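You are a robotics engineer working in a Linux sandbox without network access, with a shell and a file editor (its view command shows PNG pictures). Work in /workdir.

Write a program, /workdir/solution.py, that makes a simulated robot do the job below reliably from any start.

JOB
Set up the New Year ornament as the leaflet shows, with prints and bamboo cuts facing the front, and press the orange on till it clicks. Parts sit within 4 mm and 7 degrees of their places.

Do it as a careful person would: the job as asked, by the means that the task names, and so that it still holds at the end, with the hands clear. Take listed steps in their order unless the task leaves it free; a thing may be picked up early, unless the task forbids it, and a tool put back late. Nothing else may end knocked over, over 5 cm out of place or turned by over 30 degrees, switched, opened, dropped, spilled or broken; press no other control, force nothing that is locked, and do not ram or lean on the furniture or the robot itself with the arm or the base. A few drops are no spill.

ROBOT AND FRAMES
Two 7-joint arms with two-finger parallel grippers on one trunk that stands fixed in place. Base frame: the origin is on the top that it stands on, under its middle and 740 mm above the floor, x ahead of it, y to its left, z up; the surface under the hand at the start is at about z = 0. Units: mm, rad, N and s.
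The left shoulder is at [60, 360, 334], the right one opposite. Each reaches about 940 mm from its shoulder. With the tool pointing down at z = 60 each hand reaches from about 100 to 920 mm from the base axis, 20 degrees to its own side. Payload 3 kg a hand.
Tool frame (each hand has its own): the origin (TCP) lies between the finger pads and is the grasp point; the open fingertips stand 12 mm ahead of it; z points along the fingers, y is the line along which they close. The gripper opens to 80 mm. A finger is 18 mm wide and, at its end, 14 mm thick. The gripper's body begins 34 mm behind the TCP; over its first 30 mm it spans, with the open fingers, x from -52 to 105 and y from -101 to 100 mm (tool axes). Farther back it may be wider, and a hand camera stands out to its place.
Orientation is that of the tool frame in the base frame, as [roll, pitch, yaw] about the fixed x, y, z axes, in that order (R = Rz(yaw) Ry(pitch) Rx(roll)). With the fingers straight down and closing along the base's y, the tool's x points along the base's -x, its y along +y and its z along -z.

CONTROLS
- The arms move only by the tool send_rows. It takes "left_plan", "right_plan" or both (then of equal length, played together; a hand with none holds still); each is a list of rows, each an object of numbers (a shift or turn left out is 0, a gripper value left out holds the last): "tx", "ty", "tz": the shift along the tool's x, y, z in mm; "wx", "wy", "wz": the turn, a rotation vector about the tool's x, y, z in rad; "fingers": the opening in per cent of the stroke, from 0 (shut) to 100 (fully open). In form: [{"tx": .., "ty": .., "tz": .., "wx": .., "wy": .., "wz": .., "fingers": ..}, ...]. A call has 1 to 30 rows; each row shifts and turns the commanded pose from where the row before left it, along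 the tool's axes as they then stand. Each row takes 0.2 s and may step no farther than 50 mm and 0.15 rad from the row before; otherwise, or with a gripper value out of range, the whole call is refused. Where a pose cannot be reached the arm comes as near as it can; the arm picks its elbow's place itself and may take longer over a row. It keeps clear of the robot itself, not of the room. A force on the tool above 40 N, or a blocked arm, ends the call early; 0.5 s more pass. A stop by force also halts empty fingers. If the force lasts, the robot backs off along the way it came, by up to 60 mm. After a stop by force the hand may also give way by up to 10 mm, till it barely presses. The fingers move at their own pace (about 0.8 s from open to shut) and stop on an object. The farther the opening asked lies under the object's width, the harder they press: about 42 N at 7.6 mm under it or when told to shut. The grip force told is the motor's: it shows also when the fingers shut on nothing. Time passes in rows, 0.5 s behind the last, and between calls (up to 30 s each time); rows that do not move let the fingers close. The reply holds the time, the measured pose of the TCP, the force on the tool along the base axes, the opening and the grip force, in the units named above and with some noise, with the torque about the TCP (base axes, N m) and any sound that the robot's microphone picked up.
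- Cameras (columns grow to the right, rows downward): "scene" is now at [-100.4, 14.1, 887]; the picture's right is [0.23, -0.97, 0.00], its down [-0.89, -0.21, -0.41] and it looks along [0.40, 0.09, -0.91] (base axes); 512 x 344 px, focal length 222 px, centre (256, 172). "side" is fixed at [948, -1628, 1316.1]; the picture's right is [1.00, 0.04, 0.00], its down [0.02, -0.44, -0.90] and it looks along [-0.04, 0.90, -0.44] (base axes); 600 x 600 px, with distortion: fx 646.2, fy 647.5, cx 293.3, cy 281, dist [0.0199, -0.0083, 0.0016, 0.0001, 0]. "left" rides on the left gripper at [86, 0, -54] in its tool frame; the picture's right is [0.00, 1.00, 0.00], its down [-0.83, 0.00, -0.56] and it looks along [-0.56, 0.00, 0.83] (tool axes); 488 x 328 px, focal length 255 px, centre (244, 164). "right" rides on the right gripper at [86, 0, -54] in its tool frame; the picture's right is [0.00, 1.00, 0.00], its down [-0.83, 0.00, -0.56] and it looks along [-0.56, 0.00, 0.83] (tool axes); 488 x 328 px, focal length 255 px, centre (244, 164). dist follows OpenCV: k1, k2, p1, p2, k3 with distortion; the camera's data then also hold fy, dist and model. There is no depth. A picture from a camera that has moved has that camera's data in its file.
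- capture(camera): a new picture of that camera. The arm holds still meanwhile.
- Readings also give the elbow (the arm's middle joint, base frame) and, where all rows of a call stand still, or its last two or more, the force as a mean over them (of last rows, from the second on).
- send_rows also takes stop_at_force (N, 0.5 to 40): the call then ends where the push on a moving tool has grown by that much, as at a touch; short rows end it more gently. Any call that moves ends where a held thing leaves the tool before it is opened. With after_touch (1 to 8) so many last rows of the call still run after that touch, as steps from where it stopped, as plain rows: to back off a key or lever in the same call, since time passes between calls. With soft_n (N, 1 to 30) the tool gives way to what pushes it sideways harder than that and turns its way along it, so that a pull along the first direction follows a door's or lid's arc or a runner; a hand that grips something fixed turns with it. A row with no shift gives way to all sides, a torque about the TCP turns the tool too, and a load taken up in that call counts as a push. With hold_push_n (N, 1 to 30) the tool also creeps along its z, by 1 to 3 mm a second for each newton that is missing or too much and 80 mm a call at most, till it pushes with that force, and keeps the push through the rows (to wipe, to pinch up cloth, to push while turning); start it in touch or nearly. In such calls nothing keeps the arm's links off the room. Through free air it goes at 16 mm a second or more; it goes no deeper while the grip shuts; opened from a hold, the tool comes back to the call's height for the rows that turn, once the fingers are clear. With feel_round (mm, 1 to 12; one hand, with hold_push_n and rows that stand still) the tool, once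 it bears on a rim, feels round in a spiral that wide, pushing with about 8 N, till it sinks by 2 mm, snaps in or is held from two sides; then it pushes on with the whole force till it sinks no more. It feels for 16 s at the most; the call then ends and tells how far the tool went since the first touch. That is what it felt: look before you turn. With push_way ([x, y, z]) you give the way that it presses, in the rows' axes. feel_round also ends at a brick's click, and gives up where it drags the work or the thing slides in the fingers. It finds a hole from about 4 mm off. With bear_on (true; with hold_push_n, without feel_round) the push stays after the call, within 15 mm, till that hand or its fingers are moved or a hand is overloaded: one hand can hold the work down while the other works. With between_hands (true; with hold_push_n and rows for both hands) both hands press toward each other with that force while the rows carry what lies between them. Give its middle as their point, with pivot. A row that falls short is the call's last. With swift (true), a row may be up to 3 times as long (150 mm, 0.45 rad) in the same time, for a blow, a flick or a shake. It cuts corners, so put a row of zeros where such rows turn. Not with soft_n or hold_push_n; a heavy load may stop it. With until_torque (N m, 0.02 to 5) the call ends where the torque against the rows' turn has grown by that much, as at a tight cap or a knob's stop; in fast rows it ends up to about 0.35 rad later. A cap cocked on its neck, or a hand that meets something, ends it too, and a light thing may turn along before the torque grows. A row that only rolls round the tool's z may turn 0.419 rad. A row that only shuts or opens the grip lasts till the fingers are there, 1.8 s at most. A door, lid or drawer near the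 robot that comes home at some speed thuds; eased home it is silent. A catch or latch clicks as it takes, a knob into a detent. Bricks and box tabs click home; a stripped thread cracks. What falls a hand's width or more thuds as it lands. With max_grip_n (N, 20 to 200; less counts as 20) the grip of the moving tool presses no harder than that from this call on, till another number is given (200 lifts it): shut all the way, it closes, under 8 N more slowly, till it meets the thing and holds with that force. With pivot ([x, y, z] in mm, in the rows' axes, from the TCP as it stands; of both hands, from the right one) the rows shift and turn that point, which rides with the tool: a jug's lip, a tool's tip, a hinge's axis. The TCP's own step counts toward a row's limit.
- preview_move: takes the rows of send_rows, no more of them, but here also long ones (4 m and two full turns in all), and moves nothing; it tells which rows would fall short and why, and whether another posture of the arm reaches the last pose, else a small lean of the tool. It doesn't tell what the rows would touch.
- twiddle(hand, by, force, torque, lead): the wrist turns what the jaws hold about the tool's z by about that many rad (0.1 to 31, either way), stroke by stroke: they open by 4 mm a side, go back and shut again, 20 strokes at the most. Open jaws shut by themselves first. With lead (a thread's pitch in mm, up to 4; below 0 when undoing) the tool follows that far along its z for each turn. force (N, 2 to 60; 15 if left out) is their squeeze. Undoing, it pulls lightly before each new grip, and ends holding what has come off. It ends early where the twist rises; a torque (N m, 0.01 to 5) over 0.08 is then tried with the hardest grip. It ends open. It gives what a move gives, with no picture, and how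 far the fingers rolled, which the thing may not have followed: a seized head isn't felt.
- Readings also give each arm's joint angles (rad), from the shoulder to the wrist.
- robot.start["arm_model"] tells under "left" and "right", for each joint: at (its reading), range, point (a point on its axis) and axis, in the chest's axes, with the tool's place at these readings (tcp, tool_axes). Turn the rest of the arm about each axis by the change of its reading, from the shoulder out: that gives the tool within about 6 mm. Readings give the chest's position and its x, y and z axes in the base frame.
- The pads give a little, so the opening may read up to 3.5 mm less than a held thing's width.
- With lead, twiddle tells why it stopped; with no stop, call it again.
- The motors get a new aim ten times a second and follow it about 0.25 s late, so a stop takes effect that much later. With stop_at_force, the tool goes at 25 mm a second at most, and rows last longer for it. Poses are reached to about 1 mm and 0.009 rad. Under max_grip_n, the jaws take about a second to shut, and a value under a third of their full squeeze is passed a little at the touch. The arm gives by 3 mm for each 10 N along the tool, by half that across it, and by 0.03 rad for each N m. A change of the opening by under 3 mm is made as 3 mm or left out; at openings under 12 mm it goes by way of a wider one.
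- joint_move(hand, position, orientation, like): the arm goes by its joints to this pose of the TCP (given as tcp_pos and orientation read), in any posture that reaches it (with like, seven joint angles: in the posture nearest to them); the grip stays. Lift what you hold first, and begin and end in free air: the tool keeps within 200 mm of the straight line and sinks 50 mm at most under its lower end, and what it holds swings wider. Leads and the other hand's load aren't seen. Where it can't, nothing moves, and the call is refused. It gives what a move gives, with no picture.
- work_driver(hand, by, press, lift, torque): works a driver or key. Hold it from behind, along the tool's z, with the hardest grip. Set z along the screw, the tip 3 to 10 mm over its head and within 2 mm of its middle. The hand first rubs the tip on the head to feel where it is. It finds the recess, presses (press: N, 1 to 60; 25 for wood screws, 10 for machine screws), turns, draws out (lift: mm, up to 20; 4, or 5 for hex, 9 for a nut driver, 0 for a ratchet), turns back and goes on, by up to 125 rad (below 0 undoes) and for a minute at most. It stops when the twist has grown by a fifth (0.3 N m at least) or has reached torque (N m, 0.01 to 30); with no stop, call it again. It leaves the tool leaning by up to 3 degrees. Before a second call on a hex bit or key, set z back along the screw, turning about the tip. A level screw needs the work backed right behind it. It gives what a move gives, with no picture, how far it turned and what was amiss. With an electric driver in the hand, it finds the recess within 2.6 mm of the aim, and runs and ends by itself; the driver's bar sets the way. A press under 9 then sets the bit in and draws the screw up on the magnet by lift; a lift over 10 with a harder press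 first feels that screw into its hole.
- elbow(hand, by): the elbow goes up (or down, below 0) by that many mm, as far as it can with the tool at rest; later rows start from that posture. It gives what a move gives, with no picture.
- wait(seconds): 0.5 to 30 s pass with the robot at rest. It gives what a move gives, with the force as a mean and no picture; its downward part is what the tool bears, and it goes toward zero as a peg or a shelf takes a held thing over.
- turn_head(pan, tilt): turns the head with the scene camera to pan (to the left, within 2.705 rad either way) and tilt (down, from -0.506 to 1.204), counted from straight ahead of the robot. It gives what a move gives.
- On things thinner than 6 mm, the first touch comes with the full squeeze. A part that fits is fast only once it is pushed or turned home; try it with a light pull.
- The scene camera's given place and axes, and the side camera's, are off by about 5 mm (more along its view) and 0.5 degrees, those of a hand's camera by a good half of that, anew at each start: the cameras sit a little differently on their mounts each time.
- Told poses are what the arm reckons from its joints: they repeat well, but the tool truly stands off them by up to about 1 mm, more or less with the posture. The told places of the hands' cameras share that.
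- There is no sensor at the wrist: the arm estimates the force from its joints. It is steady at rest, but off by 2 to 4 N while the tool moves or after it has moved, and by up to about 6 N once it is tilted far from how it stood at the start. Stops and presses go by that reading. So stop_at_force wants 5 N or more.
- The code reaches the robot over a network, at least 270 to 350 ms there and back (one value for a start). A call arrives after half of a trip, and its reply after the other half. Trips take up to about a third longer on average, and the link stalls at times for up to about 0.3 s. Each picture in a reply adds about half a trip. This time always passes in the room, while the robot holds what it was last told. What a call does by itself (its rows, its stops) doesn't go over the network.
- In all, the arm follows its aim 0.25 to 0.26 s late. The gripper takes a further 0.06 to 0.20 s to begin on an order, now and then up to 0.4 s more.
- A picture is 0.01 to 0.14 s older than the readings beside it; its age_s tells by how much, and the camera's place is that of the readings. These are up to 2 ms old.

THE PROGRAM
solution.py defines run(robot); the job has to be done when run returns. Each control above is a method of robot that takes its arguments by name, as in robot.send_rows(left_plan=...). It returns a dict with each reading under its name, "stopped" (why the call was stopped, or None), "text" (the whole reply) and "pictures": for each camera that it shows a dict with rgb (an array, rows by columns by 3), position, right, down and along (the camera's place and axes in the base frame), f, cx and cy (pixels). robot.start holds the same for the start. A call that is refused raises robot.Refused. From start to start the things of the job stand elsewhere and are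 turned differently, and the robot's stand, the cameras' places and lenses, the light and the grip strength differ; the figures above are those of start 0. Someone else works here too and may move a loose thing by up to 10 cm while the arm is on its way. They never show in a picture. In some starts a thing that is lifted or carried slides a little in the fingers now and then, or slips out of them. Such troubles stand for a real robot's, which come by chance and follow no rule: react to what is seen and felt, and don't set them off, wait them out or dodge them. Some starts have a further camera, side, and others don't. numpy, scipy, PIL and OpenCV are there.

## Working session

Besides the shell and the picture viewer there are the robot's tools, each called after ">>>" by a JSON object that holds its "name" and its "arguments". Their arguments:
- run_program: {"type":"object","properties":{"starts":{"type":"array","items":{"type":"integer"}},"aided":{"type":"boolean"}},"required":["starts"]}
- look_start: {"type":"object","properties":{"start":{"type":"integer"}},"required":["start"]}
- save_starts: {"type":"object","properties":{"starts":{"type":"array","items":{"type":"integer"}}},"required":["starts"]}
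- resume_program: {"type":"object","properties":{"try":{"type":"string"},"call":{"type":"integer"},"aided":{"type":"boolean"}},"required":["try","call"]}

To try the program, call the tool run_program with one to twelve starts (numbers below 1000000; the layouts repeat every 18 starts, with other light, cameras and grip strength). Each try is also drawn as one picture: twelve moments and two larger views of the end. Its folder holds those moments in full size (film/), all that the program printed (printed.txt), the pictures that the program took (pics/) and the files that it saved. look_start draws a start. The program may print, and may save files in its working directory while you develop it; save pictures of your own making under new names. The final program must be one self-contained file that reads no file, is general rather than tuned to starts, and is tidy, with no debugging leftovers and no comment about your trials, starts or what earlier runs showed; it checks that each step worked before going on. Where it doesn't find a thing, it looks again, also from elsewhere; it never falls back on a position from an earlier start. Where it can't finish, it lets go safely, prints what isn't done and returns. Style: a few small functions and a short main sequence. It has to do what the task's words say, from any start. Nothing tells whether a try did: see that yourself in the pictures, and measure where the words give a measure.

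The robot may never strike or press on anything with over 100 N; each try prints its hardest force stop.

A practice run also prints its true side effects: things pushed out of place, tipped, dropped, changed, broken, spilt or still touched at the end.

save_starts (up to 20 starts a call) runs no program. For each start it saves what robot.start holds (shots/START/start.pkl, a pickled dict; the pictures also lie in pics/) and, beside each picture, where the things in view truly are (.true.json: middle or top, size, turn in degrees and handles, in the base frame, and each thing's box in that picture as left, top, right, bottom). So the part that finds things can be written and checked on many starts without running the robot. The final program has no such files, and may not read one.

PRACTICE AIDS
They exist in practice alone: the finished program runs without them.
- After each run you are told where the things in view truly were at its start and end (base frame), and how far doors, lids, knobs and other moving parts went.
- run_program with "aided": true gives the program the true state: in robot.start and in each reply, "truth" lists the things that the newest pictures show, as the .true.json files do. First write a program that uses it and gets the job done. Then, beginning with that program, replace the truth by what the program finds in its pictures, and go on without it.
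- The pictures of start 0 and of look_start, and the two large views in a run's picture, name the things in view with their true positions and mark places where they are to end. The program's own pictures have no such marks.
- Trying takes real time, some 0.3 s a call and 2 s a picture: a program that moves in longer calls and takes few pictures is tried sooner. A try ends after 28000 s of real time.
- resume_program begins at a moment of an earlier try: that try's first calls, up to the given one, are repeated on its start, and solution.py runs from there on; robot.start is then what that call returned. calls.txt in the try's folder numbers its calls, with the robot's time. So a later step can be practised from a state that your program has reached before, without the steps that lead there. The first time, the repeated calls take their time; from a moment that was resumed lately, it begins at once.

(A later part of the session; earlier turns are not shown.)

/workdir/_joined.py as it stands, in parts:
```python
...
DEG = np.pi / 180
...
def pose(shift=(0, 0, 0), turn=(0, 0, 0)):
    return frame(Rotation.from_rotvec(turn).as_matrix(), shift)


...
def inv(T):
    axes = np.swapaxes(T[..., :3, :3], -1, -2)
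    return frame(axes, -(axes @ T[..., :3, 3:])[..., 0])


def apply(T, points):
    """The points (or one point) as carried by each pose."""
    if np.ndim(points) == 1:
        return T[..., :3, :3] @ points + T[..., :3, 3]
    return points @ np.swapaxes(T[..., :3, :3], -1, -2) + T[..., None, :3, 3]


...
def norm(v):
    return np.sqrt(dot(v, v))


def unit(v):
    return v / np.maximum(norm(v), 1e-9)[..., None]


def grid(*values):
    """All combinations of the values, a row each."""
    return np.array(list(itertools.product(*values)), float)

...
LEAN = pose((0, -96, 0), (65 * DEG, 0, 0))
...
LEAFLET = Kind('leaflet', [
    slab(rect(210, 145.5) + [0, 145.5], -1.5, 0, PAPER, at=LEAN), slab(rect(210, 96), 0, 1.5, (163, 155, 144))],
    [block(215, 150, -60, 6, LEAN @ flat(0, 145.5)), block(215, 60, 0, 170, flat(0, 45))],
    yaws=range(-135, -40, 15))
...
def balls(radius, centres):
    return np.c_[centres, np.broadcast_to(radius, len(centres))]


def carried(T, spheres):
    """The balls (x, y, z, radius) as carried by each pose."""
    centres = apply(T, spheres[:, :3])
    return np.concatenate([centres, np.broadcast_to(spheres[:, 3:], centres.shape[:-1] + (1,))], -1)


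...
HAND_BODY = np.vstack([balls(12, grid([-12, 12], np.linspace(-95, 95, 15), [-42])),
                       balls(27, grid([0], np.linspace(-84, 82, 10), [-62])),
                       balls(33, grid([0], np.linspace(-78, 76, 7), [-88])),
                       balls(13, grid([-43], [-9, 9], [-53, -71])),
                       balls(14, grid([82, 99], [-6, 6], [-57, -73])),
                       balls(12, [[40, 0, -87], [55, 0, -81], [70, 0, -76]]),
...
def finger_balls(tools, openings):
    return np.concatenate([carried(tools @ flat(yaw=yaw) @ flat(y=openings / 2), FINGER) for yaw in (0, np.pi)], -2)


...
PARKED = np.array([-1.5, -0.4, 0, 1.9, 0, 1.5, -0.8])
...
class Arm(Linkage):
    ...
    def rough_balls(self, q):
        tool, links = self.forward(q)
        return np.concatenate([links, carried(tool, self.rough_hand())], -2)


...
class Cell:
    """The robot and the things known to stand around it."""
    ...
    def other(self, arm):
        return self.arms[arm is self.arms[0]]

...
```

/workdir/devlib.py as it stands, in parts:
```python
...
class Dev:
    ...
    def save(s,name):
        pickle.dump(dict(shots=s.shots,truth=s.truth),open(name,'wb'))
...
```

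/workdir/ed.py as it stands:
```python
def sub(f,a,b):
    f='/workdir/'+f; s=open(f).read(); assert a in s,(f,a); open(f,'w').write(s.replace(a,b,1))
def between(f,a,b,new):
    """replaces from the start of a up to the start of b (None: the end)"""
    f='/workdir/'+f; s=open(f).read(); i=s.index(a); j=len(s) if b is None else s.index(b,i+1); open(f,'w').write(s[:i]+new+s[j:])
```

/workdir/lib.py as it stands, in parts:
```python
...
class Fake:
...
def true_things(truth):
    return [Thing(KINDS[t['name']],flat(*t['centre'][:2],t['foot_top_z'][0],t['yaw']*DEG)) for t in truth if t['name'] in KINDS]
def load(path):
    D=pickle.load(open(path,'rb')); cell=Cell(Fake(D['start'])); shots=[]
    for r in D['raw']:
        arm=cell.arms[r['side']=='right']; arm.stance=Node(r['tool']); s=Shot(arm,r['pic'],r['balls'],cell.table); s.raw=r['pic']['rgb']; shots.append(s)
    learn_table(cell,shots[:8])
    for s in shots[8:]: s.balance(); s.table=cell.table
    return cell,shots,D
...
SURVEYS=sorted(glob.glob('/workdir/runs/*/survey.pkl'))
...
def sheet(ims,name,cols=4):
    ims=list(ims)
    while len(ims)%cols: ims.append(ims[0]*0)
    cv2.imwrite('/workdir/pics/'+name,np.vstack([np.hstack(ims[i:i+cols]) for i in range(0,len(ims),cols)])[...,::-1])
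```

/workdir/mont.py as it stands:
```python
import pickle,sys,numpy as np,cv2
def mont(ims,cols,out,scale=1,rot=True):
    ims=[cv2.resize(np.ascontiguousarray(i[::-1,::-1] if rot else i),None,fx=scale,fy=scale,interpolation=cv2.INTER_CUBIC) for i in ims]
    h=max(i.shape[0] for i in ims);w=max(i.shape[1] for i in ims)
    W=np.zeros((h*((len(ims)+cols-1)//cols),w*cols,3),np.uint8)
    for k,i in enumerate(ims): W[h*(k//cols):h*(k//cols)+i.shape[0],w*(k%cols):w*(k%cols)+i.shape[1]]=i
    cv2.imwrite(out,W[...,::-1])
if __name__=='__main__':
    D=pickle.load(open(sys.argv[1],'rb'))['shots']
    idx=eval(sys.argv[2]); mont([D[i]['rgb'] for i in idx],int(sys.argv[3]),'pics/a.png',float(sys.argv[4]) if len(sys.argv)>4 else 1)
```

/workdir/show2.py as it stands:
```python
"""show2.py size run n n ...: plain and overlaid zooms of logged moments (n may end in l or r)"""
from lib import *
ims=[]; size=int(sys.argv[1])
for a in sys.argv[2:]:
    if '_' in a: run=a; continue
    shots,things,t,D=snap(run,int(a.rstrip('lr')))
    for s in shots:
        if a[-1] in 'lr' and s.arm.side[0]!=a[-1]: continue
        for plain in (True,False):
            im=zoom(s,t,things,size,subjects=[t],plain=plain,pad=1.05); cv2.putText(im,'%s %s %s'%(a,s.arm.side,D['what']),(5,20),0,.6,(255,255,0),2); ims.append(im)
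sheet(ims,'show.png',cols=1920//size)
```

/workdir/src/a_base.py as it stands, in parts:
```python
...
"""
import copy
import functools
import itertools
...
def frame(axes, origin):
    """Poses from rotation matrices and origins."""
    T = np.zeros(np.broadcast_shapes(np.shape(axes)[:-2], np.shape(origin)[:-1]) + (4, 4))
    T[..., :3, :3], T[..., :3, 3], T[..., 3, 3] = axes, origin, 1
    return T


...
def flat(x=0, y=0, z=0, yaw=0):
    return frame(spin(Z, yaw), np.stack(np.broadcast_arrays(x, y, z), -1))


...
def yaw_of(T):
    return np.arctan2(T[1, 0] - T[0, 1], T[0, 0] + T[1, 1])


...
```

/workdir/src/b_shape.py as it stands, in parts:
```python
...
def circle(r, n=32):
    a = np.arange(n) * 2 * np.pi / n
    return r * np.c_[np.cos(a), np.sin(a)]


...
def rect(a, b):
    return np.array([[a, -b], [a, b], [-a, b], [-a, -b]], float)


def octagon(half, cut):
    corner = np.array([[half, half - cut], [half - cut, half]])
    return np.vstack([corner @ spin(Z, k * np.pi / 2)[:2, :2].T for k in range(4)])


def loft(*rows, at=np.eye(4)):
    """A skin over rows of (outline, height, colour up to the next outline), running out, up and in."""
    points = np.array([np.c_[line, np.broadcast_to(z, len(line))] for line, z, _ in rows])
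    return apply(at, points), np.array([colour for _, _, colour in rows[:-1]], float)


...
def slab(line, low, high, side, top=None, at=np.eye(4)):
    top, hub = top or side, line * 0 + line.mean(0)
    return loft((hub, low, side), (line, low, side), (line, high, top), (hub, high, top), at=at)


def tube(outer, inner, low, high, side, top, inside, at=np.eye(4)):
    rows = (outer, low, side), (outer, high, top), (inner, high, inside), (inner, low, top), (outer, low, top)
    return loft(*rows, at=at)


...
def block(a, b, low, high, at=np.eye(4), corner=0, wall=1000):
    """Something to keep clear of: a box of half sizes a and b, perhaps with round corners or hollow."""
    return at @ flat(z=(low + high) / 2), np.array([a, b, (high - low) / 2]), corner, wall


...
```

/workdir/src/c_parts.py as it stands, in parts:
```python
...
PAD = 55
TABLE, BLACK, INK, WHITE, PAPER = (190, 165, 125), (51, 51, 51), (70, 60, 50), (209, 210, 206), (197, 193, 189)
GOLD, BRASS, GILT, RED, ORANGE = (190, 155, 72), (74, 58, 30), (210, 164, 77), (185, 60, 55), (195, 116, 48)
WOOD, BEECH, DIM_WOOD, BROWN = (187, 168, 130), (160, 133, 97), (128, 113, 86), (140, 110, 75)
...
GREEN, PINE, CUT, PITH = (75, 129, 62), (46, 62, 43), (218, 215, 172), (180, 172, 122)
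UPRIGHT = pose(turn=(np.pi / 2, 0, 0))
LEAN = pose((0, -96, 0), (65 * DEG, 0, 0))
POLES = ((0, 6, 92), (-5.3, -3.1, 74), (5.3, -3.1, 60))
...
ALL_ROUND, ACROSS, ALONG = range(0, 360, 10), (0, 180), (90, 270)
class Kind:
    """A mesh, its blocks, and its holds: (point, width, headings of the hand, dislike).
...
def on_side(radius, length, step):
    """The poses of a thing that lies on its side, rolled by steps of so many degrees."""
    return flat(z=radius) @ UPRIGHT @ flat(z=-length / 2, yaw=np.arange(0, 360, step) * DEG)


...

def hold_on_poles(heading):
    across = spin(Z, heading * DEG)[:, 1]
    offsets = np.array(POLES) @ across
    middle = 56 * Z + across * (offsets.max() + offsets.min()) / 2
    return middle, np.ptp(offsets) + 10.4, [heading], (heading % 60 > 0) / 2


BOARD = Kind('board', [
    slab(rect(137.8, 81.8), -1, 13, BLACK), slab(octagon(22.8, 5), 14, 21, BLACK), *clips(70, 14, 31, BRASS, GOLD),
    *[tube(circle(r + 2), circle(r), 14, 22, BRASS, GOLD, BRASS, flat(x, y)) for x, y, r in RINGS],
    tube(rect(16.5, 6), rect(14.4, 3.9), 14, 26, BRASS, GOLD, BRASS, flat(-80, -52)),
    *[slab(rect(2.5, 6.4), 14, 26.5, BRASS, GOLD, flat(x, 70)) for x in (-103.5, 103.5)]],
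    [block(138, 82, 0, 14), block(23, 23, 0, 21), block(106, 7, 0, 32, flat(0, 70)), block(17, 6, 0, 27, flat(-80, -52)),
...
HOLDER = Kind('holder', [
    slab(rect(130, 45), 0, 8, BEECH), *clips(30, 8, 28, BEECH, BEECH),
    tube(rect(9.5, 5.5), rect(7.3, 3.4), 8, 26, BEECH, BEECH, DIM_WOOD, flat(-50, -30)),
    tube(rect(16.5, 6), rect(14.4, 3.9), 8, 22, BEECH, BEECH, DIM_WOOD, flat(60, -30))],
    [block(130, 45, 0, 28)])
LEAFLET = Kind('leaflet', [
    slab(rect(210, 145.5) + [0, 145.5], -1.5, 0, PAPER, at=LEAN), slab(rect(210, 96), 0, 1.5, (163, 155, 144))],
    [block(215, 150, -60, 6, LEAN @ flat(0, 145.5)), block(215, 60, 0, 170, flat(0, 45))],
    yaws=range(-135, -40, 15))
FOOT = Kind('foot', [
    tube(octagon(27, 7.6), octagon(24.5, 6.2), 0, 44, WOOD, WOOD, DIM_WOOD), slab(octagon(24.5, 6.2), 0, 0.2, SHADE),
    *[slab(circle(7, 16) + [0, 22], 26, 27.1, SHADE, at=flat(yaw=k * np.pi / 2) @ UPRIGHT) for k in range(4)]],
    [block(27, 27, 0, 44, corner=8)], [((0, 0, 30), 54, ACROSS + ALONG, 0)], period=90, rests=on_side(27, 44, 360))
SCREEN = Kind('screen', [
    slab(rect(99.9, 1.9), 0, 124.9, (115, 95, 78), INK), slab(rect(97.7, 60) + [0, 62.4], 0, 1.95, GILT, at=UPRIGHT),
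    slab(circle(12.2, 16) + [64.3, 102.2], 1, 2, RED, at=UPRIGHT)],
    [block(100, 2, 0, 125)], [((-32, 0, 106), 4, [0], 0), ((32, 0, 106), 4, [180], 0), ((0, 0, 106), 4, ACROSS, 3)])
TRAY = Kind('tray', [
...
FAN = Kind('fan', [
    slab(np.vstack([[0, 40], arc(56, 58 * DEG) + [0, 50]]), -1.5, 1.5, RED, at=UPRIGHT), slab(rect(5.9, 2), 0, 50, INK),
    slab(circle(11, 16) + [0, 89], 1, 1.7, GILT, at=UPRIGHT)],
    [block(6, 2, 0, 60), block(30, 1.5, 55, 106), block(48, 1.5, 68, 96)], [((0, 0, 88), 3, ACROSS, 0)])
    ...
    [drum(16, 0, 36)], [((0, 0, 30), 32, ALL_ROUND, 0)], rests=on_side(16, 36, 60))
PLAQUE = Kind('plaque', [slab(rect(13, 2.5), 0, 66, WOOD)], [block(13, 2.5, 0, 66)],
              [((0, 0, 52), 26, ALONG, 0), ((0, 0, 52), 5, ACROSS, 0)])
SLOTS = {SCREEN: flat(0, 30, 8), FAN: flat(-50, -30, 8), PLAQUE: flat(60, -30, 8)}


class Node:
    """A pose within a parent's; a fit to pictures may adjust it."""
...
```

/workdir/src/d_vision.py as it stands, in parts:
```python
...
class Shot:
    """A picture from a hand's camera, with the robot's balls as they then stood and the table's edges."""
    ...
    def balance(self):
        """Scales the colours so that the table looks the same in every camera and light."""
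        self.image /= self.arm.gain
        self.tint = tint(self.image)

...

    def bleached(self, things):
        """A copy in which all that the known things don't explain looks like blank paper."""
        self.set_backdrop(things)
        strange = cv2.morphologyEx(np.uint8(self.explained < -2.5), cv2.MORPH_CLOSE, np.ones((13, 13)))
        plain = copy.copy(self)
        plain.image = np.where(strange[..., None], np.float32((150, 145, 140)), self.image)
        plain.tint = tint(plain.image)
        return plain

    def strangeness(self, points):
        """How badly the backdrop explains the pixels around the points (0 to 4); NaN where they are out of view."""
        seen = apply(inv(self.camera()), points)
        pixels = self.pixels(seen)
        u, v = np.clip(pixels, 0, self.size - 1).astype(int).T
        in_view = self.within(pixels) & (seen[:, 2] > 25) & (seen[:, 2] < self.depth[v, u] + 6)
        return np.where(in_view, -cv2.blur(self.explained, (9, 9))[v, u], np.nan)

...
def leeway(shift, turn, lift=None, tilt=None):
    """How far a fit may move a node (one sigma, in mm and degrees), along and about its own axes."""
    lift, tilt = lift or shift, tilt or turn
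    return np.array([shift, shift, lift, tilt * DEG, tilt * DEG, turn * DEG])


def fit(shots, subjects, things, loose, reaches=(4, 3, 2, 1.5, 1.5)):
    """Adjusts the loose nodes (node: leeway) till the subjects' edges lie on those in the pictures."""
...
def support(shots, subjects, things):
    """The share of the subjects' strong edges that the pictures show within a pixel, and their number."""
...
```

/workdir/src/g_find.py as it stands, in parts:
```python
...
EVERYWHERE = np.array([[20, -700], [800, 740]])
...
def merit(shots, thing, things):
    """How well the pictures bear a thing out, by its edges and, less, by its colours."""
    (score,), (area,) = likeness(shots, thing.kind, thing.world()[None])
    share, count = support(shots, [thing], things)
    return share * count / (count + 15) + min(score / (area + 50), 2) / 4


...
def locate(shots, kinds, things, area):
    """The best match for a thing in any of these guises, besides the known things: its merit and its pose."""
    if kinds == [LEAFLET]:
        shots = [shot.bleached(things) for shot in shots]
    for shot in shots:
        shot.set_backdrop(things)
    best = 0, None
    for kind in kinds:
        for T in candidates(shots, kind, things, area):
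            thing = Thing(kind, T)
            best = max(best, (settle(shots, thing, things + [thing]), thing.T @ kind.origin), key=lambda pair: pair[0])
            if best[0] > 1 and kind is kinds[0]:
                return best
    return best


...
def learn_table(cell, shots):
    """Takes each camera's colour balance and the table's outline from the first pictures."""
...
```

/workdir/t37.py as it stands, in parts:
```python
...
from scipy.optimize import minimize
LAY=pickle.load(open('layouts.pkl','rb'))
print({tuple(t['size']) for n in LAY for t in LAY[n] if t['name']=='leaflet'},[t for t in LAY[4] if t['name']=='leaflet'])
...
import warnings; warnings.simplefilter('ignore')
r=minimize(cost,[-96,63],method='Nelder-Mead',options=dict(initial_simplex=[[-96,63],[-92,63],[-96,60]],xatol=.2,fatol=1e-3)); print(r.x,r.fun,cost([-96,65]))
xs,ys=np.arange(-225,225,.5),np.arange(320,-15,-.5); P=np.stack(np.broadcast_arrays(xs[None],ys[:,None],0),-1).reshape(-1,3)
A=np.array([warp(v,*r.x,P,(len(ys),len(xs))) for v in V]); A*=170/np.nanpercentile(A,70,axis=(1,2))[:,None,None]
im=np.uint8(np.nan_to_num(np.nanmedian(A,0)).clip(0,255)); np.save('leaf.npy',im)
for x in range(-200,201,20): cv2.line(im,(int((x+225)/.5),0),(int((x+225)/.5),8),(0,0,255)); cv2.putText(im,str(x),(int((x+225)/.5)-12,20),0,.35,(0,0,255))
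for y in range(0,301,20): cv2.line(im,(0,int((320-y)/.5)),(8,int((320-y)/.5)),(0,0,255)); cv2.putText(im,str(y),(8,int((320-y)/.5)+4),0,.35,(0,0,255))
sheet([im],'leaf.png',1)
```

View /workdir/pics/show.png

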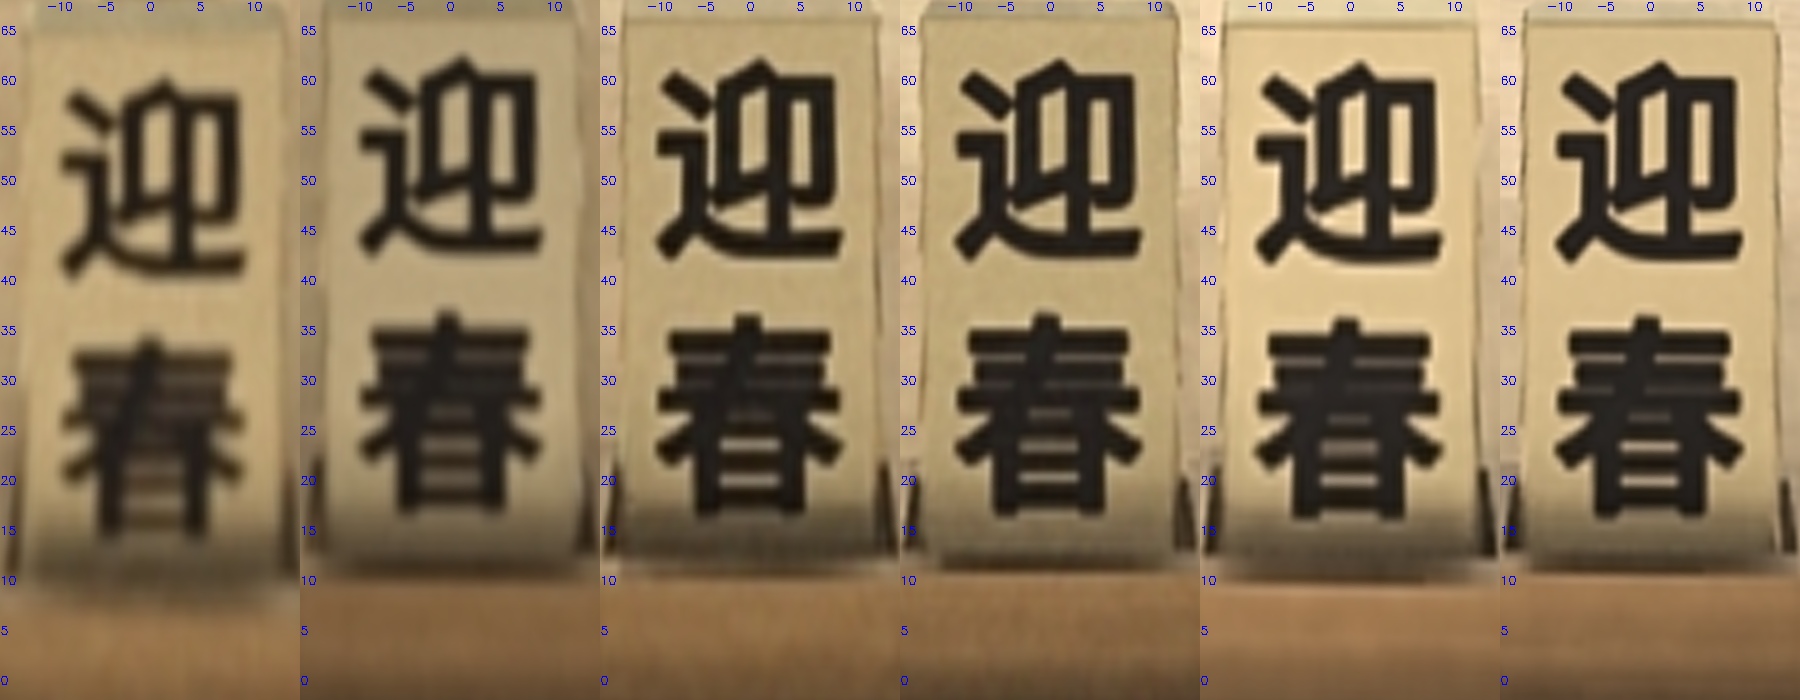

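```bash
cd /workdir && export OMP_NUM_THREADS=1 OPENBLAS_NUM_THREADS=1 && cat > t41.py <<'E'
from lib import *
from scipy.optimize import minimize
import warnings; warnings.simplefilter('ignore')
LAY=pickle.load(open('layouts.pkl','rb')); V=[]
if not os.path.exists('leafviews.pkl'):
  for run in sorted(glob.glob('runs/021*')):
    n=int(run.split('start')[1]); L=[t for t in true_things(LAY[n]) if t.kind is LEAFLET][0]; last=[]
    if n==13: continue
    for f in sorted(glob.glob(run+'/s[0-9]*.pkl')):
        D=pickle.load(open(f,'rb'))
        for r in D['shots']:
            C=r['stance']@r['mount']; q=apply(inv(C)@L.T@LEAN,grid(range(-200,201,50),range(0,291,48),[0])); u=q[:,:2]/np.maximum(q[:,2:],1)*r['f']+r['centre']
            w=((u>0)&(u<[488,225])).all(1).mean(); eye=(inv(L.T@LEAN)@C)[:3,3]-[0,145,0]
            if w>.3 and unit(eye)[2]>.4 and all(norm(eye-e)>40 for e in last):
                last.append(eye); V.append((inv(C)@L.T,dict(f=r['f'],cx=r['centre'][0]+.5,cy=r['centre'][1]+.5),cv2.imdecode(r['jpg'],1)/r['gain'],f,w,eye))
  pickle.dump(V,open('leafviews.pkl','wb'))
V=pickle.load(open('leafviews.pkl','rb')); print(len(V),[(round(v[4],1),v[5].round().tolist()) for v in V][:30])
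xs,ys=np.arange(-225,225,1.5),np.arange(330,-15,-1.5); P=np.stack(np.broadcast_arrays(xs[None],ys[:,None],0),-1).reshape(-1,3)
def warp(v,y0,lean,P=P,shape=(len(ys),len(xs))):
    q=apply(v[0]@pose((0,y0,0),(lean*DEG,0,0)),P); u=q[:,:2]/np.maximum(q[:,2:],1)*v[1]['f']+[v[1]['cx']-.5,v[1]['cy']-.5]
    im=cv2.remap(np.float32(v[2]),np.float32(u.reshape(*shape,2)),None,cv2.INTER_LINEAR); im[~((u>0)&(u<[487,225])).all(1).reshape(shape)]=np.nan; return im
def cost(p):
    A=np.array([warp(v,*p).mean(2)[40:-12,20:-20] for v in V]); A/=np.nanpercentile(A,70,axis=(1,2))[:,None,None]; return np.nanmean(np.minimum(abs(A-np.nanmedian(A,0)),.3))
r=minimize(cost,[-96,62],method='Nelder-Mead',options=dict(initial_simplex=[[-96,62],[-92,62],[-96,59]],xatol=.2,fatol=1e-3)); print(r.x,r.fun,cost([-96,65]))
xs,ys=np.arange(-225,225,.4),np.arange(320,-15,-.4); P=np.stack(np.broadcast_arrays(xs[None],ys[:,None],0),-1).reshape(-1,3)
A=np.array([warp(v,*r.x,P,(len(ys),len(xs))).astype(np.float16) for v in V]); k=np.nanpercentile(A[:,::4,::4].astype(np.float32),70,axis=(1,2)); print(np.median(k,0),k[:,0].round()); A*=(np.median(k,0)/k)[:,None,None].astype(np.float16)
im=np.uint8(np.nan_to_num(np.nanmedian(A,0)).clip(0,255)); np.save('leaf.npy',im)
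for x in range(-200,201,20): cv2.line(im,(int((x+225)/.4),0),(int((x+225)/.4),8),(0,0,255)); cv2.putText(im,str(x),(int((x+225)/.4)-12,20),0,.4,(0,0,255))
for y in range(0,301,20): cv2.line(im,(0,int((320-y)/.4)),(8,int((320-y)/.4)),(0,0,255)); cv2.putText(im,str(y),(8,int((320-y)/.4)+4),0,.4,(0,0,255))
sheet([im],'leaf.png',1)
E
python t41.py
```

```text
16 [(np.float64(0.3), [341.0, -110.0, 535.0]), (np.float64(0.4), [439.0, 2.0, 330.0]), (np.float64(0.4), [494.0, -24.0, 352.0]), (np.float64(0.3), [344.0, -33.0, 326.0]), (np.float64(0.3), [435.0, 63.0, 227.0]), (np.float64(0.3), [376.0, -95.0, 501.0]), (np.float64(0.4), [442.0, 80.0, 224.0]), (np.float64(0.4), [364.0, 177.0, 219.0]), (np.float64(0.4), [167.0, -128.0, 571.0]), (np.float64(0.3), [386.0, -12.0, 288.0]), (np.float64(0.4), [403.0, 81.0, 326.0]), (np.float64(0.4), [132.0, -118.0, 551.0]), (np.float64(0.3), [363.0, 96.0, 344.0]), (np.float64(0.5), [406.0, 79.0, 330.0]), (np.float64(0.3), [471.0, -52.0, 408.0]), (np.float64(0.4), [437.0, 105.0, 225.0])]
[-96.32  61.75] 0.0889989584684372 0.09586936
[177.44 171.5  158.88] [162. 188. 178. 164. 185. 154. 181. 185. 160. 186. 203. 188. 166. 172. 129. 177.]
```

View /workdir/pics/leaf.png

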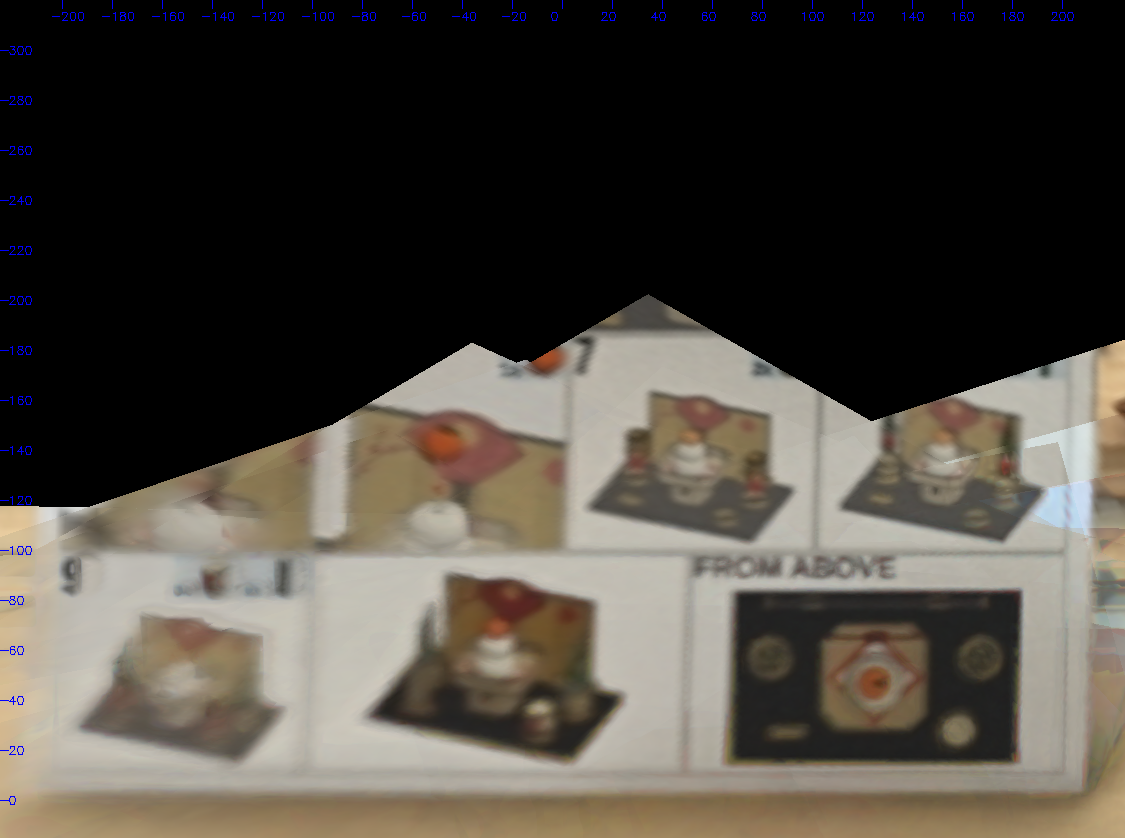

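```bash
cd /workdir && export OMP_NUM_THREADS=1 OPENBLAS_NUM_THREADS=1 && sed -e 's/^r=minimize.*/class r: x=(-96.3,62)/' -e 's/\.5),np.arange(320,-15,-\.5)/.4),np.arange(320,-15,-.4)/' -e 's#/\.5)#/.4)#g' -e 's/^print({tuple.*//' t37.py > t42.py && python t42.py
```

```text
9
```

View /workdir/pics/leaf.png

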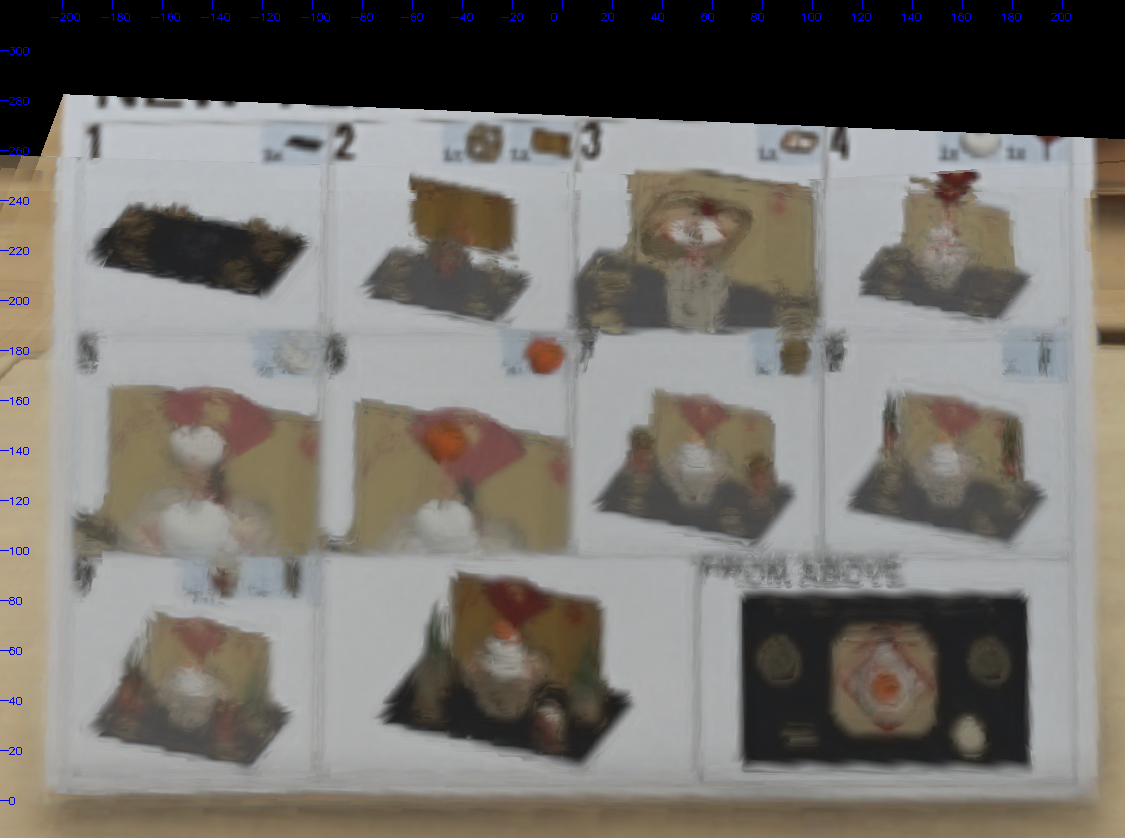

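```bash
cd /workdir && export OMP_NUM_THREADS=1 OPENBLAS_NUM_THREADS=1 && cp -r src old/src_021 && python - <<'E'
from ed import *
sub('src/b_shape.py','def tube(','''def decal(line, z, colour, at):
    line = np.array(line, float)
    return loft((line, z, colour), (line * 0 + line.mean(0), z, colour), at=at)


def tube(''')
sub('src/c_parts.py',"LEAN = pose((0, -96, 0), (65 * DEG, 0, 0))","LEAN = pose((0, -96.3, 0), (62 * DEG, 0, 0))")
sub('src/c_parts.py',"(70, 60, 50), (209, 210, 206), (197, 193, 189)","(58, 52, 46), (209, 210, 206), (205, 206, 203)")
sub('src/c_parts.py',"UPRIGHT = pose","GREY, KHAKI, OCHRE, SEPIA = (90, 89, 89), (155, 140, 95), (105, 82, 45), (95, 80, 68)\nUPRIGHT = pose")
sub('src/c_parts.py',"def hold_on_poles",'''def sketch(x, y, size, board, screen=None):
    """One of the leaflet's drawings of the board, perhaps with the screen on it."""
    corners = np.array([[-39, -3], [23, -17], [40, 3], [-24, 17], [-16, 10], [32, 2], [32, 35], [-16, 44]]) * size + [x, y]
    return [decal(corners[:4], 0.1, board, LEAN)] + [decal(corners[4:], 0.2, screen, LEAN) for _ in range(bool(screen))]


def hold_on_poles''')
between('src/c_parts.py',"LEAFLET = Kind","FOOT = Kind",'''LEAFLET = Kind('leaflet', [
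    slab(rect(210, 148.5) + [0, 151.5], -1.5, 0, PAPER, at=LEAN), *sketch(-149, 220, 1.08, BLACK),
    *sketch(-50, 207, 0.83, GREY, OCHRE), *sketch(149, 207, 0.85, GREY, KHAKI), *sketch(-27, 37, 1.29, BLACK, OCHRE),
    *sketch(49, 120, 1, GREY, KHAKI), *sketch(150, 120, 1, GREY, KHAKI), *sketch(-152, 32, 1, GREY, KHAKI),
    *[decal(rect(a, b) + [x, y], 0.1, colour, LEAN) for x, y, a, b, colour in (
        (126, 49.5, 57, 34.5, BLACK), (-144, 130, 42, 31, KHAKI), (-43, 126, 43, 27, KHAKI), (60, 228, 38, 21, KHAKI),
        (48, 197, 46, 9, GREY))], decal(octagon(21, 7) + [126, 49], 0.2, KHAKI, LEAN)],
    [block(215, 152, -60, 6, LEAN @ flat(0, 150)), block(215, 60, 0, 170, flat(0, 45))], yaws=range(-135, -40, 10))
''')
between('src/c_parts.py',"SCREEN = Kind","    [block(100, 2",'''SCREEN = Kind('screen', [
    slab(rect(99.9, 1.9), 0, 124.9, SEPIA, INK), decal(rect(97.7, 60) + [0, 62.4], 2, GILT, UPRIGHT),
    decal(circle(12.2, 16) + [64.3, 102.2], 2.1, RED, UPRIGHT)],
''')
between('src/c_parts.py',"PLAQUE = Kind","SLOTS = ",'''PLAQUE = Kind('plaque', [
    slab(rect(13, 2.5), 0, 66, WOOD), decal([(9, 42.3), (8.4, 60.3), (-3.5, 60.3), (-7, 55), (-7, 42.3)], 2.6, SEPIA, UPRIGHT),
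    decal([(5.4, 16.7), (8.5, 24), (8, 35), (-8, 35), (-8.7, 24), (-5.6, 16.7)], 2.6, INK, UPRIGHT)],
    [block(13, 2.5, 0, 66)], [((0, 0, 52), 26, ALONG, 0), ((0, 0, 52), 5, ACROSS, 0)], rests=on_side(2.5, 66, 180))
''')
sub('src/c_parts.py',"slab(rect(130, 45), 0, 8, BEECH), *clips","slab(rect(130, 45), 0, 8, BEECH, (175, 148, 109)), *clips")
between('src/d_vision.py',"    def bleached","    def strangeness","")
sub('src/a_base.py',"import copy\n","")
sub('src/g_find.py',"""    if kinds == [LEAFLET]:
        shots = [shot.bleached(things) for shot in shots]
""","")
E
cat >> lib.py <<'E'
import json
LAY=pickle.load(open('/workdir/layouts.pkl','rb'))
def load_pics(run,count=10):
    """the first pictures of a run as shots"""
    n=int(run.split('start')[1].split('_')[0]); cell=Cell(Fake(pickle.load(open(f'/workdir/shots/{n if n<57 else n%18}/start.pkl','rb')))); shots=[]
    for f in [f for f in sorted(glob.glob(run+'/pics/*.json')) if ('left' in f or 'right' in f) and '/000_' not in f and 'true' not in f][:count]:
        c=json.load(open(f)); arm=cell.arms['right' in f]; C=frame(Rotation.from_matrix(np.transpose([c[k] for k in('right','down','along')])).as_matrix(),c['position'])
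        tool=C@inv(arm.mount.T); arm.stance=Node(tool); o=cell.other(arm)
        sp=np.vstack([carried(tool,HAND_BODY),finger_balls(tool,80.),o.rough_balls(PARKED),balls(60,[[0,0,20],[0,0,90]])]+[balls(80,np.linspace(a.points[0]*[1,1,0],a.points[0],5)) for a in cell.arms])
        c['rgb']=cv2.imread(f[:-4]+'png')[...,::-1].copy(); shots.append(Shot(arm,c,sp,cell.table))
    learn_table(cell,shots[:10])
    for s in shots[10:]: s.balance(); s.table=cell.table
    return cell,shots,LAY[n%18]
E
ls runs/021_start4/pics | head -30 | tr '\n' ' '
cat > t43.py <<'E'
from lib import *
for p in sorted(glob.glob('runs/021*'))+SURVEYS[-int(sys.argv[1]):]*(sys.argv[1]!='0'):
    if p.endswith('pkl'): cell,shots,D=load(p); truth=true_things(D['truth']); shots=shots[:D['n']]
    else: cell,shots,tr=load_pics(p); truth=true_things(tr)
    things=[t for t in truth if t.kind in (BOARD,HOLDER,SCREEN,FAN,PLAQUE)]; b=[t for t in things if t.kind is BOARD][0]
    fit(shots,[b],things,{b:leeway(8,3,.05,.02),**{a.mount:leeway(4,.5) for a in cell.arms}},(6,4,3,2,1.5))
    L=[t for t in truth if t.kind is LEAFLET][0]; t0=time.time()
    m,T=locate(shots,[LEAFLET],things,EVERYWHERE)
    print(p.split('runs/')[1][:12],'true %.2f'%merit(shots,L,things+[L]),'%.2f/%d'%support(shots,[L],things+[L]),'found %.2f'%m,T is not None and (T[:2,3]-L.T[:2,3],round((yaw_of(T)-yaw_of(L.T))/DEG)),'%.0fs'%(time.time()-t0),flush=True)
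E
python t43.py 8
```

```text
000_left.json 000_left.png 000_right.json 000_right.png 000_scene.json 000_scene.png 000_side.json 000_side.png 018_left.json 018_left.png 022_left.json 022_left.png 026_left.json 026_left.png 030_left.json 030_left.png 033_left.json 033_left.png 042_right.json 042_right.png 046_right.json 046_right.png 050_right.json 050_right.png 054_right.json 054_right.png 057_right.json 057_right.png 069_left.json 069_left.png 021_start1 true 0.75 0.61/2238 found 0.79 (array([-0.53, -0.44]), 0) 4s
021_start10 true 0.81 0.64/2373 found 0.84 (array([ 0.12, -0.71]), 0) 3s
021_start13 true 0.80 0.65/2248 found 0.82 (array([-0.14,  0.98]), 0) 4s
021_start15 true 0.88 0.60/2389 found 0.91 (array([-0.98, -0.2 ]), 0) 4s
021_start16 true 0.82 0.66/2158 found 0.82 (array([0.37, 0.18]), 0) 3s
021_start17 true 0.88 0.66/2445 found 0.91 (array([ 0.06, -0.82]), 0) 5s
021_start4 true 0.88 0.61/2594 found 0.92 (array([-1.26, -0.7 ]), 0) 5s
021_start6 true 0.78 0.63/1985 found 0.82 (array([-0.16, -0.52]), 0) 4s
021_start8 true 0.80 0.60/2472 found 0.89 (array([1.03, 0.16]), 0) 4s
021_start9 true 0.80 0.60/2380 found 0.83 (array([ 0.38, -0.61]), 0) 4s
015_start1/s true 0.97 0.67/1157 found 0.96 (array([-0.5 ,  0.13]), 0) 4s
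015_start14/ true 0.85 0.63/2016 found 0.84 (array([0.34, 0.24]), 0) 4s
015_start2/s true 1.06 0.63/2323 found 1.09 (array([0.14, 0.26]), 0) 4s
015_start3/s true 1.10 0.65/1810 found 1.16 (array([-0.69,  0.84]), 0) 4s
015_start35/ true 1.03 0.61/1897 found 1.05 (array([-0.31, -0.56]), 0) 3s
015_start5/s true 0.89 0.50/2944 found 0.92 (array([-0.38, -0.35]), 0) 4s
015_start53/ true 1.04 0.68/1934 found 1.06 (array([-0.69, -0.2 ]), 0) 4s
015_start54/ true 1.02 0.58/2157 found 1.08 (array([-0.28, -0.54]), 1) 4s
```

```bash
cd /workdir && export OMP_NUM_THREADS=1 OPENBLAS_NUM_THREADS=1 && sed -n '/ 66 c/,/ 78 c/p' runs/021_start1/log.txt | cut -c1-200; python show2.py 320 021_start1 69 70 71 72 73 75 76
```

```text
 66 c436 t1104 orange take merit 1.05 r0.64/87 miss  err [-0.7 -1.5 -0. ] yaw 0 tilt 0/0 
 67 c439 t1108 orange take merit 1.09 r0.65/133 miss  err [-0.4 -1.6 -0.1] yaw -0 tilt 0/0 
 68 c442 t1111 orange take merit 1.06 r0.87/181 miss  err [-0.4 -1.6 -0. ] yaw 0 tilt 0/0 
 69 c443 t1114 orange gripped right 29.4 of 30.0 pitch -10 cost 9  miss   
        guesses [85. 74. 78.] 
 70 c449 t1125 orange watch merit 0.78 r0.40/129 miss [ 1.3 90.8  0.1  0. ] err [-1.1 -0.7 -0.5] yaw 0 tilt 0/0 slip [ 0.  0. -0.  0.  0.  0.]
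        base 1.45 0.99/357 
        guesses [72. 74. 67.] 
 71 c456 t1142 orange watch merit 0.74 r0.41/101 l0.29/17 miss [ 0.6 28.3  7.5  0. ] err [-0.7 -0.2 -0.2] yaw 0 tilt 8/0 slip [  1.1   0.1  -0.5  -2.5  -7.5 -20.4]
        guesses [75. 68. 67.] 
 72 c460 t1151 orange watch merit 0.67 r0.38/108 l0.08/12 miss [ 0.3 28.3  0.1  0. ] err [-0.7  0.5 -0. ] yaw 0 tilt 0/8 slip [  1.2   0.1  -0.5  -2.5  -7.5 -20.4]
        guesses [74. 68. 66.] 
 73 c464 t1160 orange watch merit 0.67 r0.31/108 l0.36/11 miss [ 0.2 11.9  0.1  0. ] err [-0.8 -0.3  0.6] yaw 0 tilt 0/8 slip [  1.3   0.1  -0.6  -2.5  -7.5 -20.4]
 74 c466 t1167 orange inserted False [-0.7  1.   3.5]  miss   
        guesses [68. 59. 75.] 
 75 c469 t1176 orange watch merit 0.77 r0.36/50 l0.17/6 miss [ 7.1 -6.3  4.9  0. ] err [ 6.8 -1.8 -8.6] yaw 0 tilt 5/8 slip [ -7.2   0.2   8.1  -3.5  -2.8 -20. ]
    heard: snap
        pressed [-3.6 -2.  20.6] snap z 124.4 
        guesses [128.] 
 76 c477 t1200 orange verify merit 1.28 r0.88/84 l0.87/39 miss [0.3 0.3 0.  0. ] err [ 0.2 -0.5  0. ] yaw 0 tilt 0/0 
 77 c486 t1223 tub take merit 1.29 r0.82/445 miss  err [ 0.3 -0.5  0.3] yaw 0 tilt 0/0 
 78 c489 t1227 tub take merit 1.36 r0.88/600 miss  err [0.6 0.1 1.5] yaw -0 tilt 0/0 Traceback (most recent call last):
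  File "/workdir/show2.py", line 6, in <module>
    shots,things,t,D=snap(run,int(a.rstrip('lr')))
                     ~~~~^^^^^^^^^^^^^^^^^^^^^^^^^
  File "/workdir/lib.py", line 43, in snap
    D=pickle.load(open(glob.glob(f'/workdir/runs/{run}')[0]+'/s%03d.pkl'%n,'rb')); shots=[]
                  ~~~~^^^^^^^^^^^^^^^^^^^^^^^^^^^^^^^^^^^^^^^^^^^^^^^^^^^^^^^^^^
FileNotFoundError: [Errno 2] No such file or directory: '/workdir/runs/021_start1/s069.pkl'
```

View /workdir/pics/show.png

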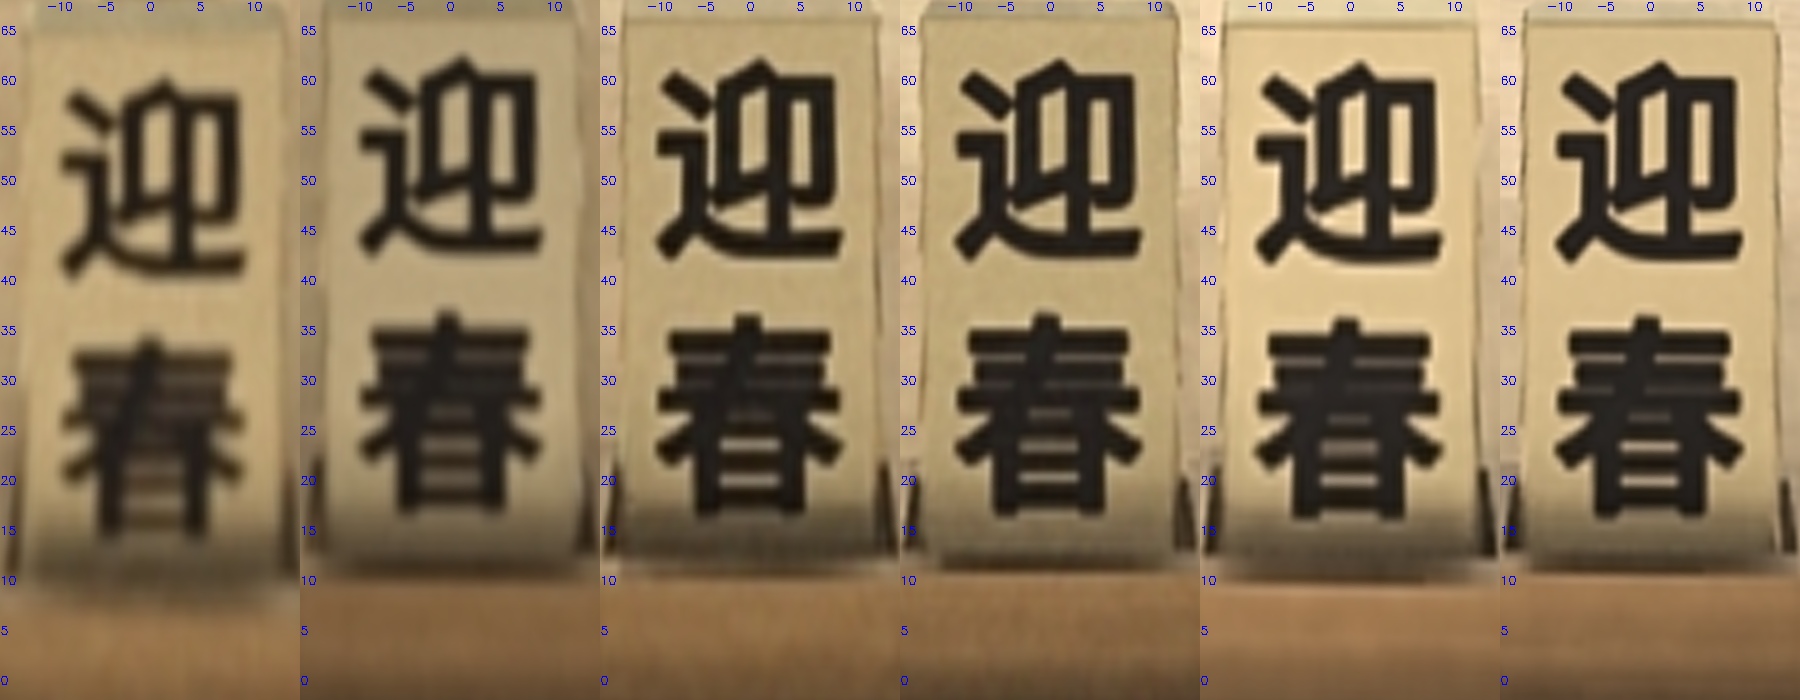

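```bash
cd /workdir && export OMP_NUM_THREADS=1 OPENBLAS_NUM_THREADS=1 && python show2.py 320 021_start1 68 70 71 73 75 021_start10 70 021_start16 70
```

```text
(no output)
```

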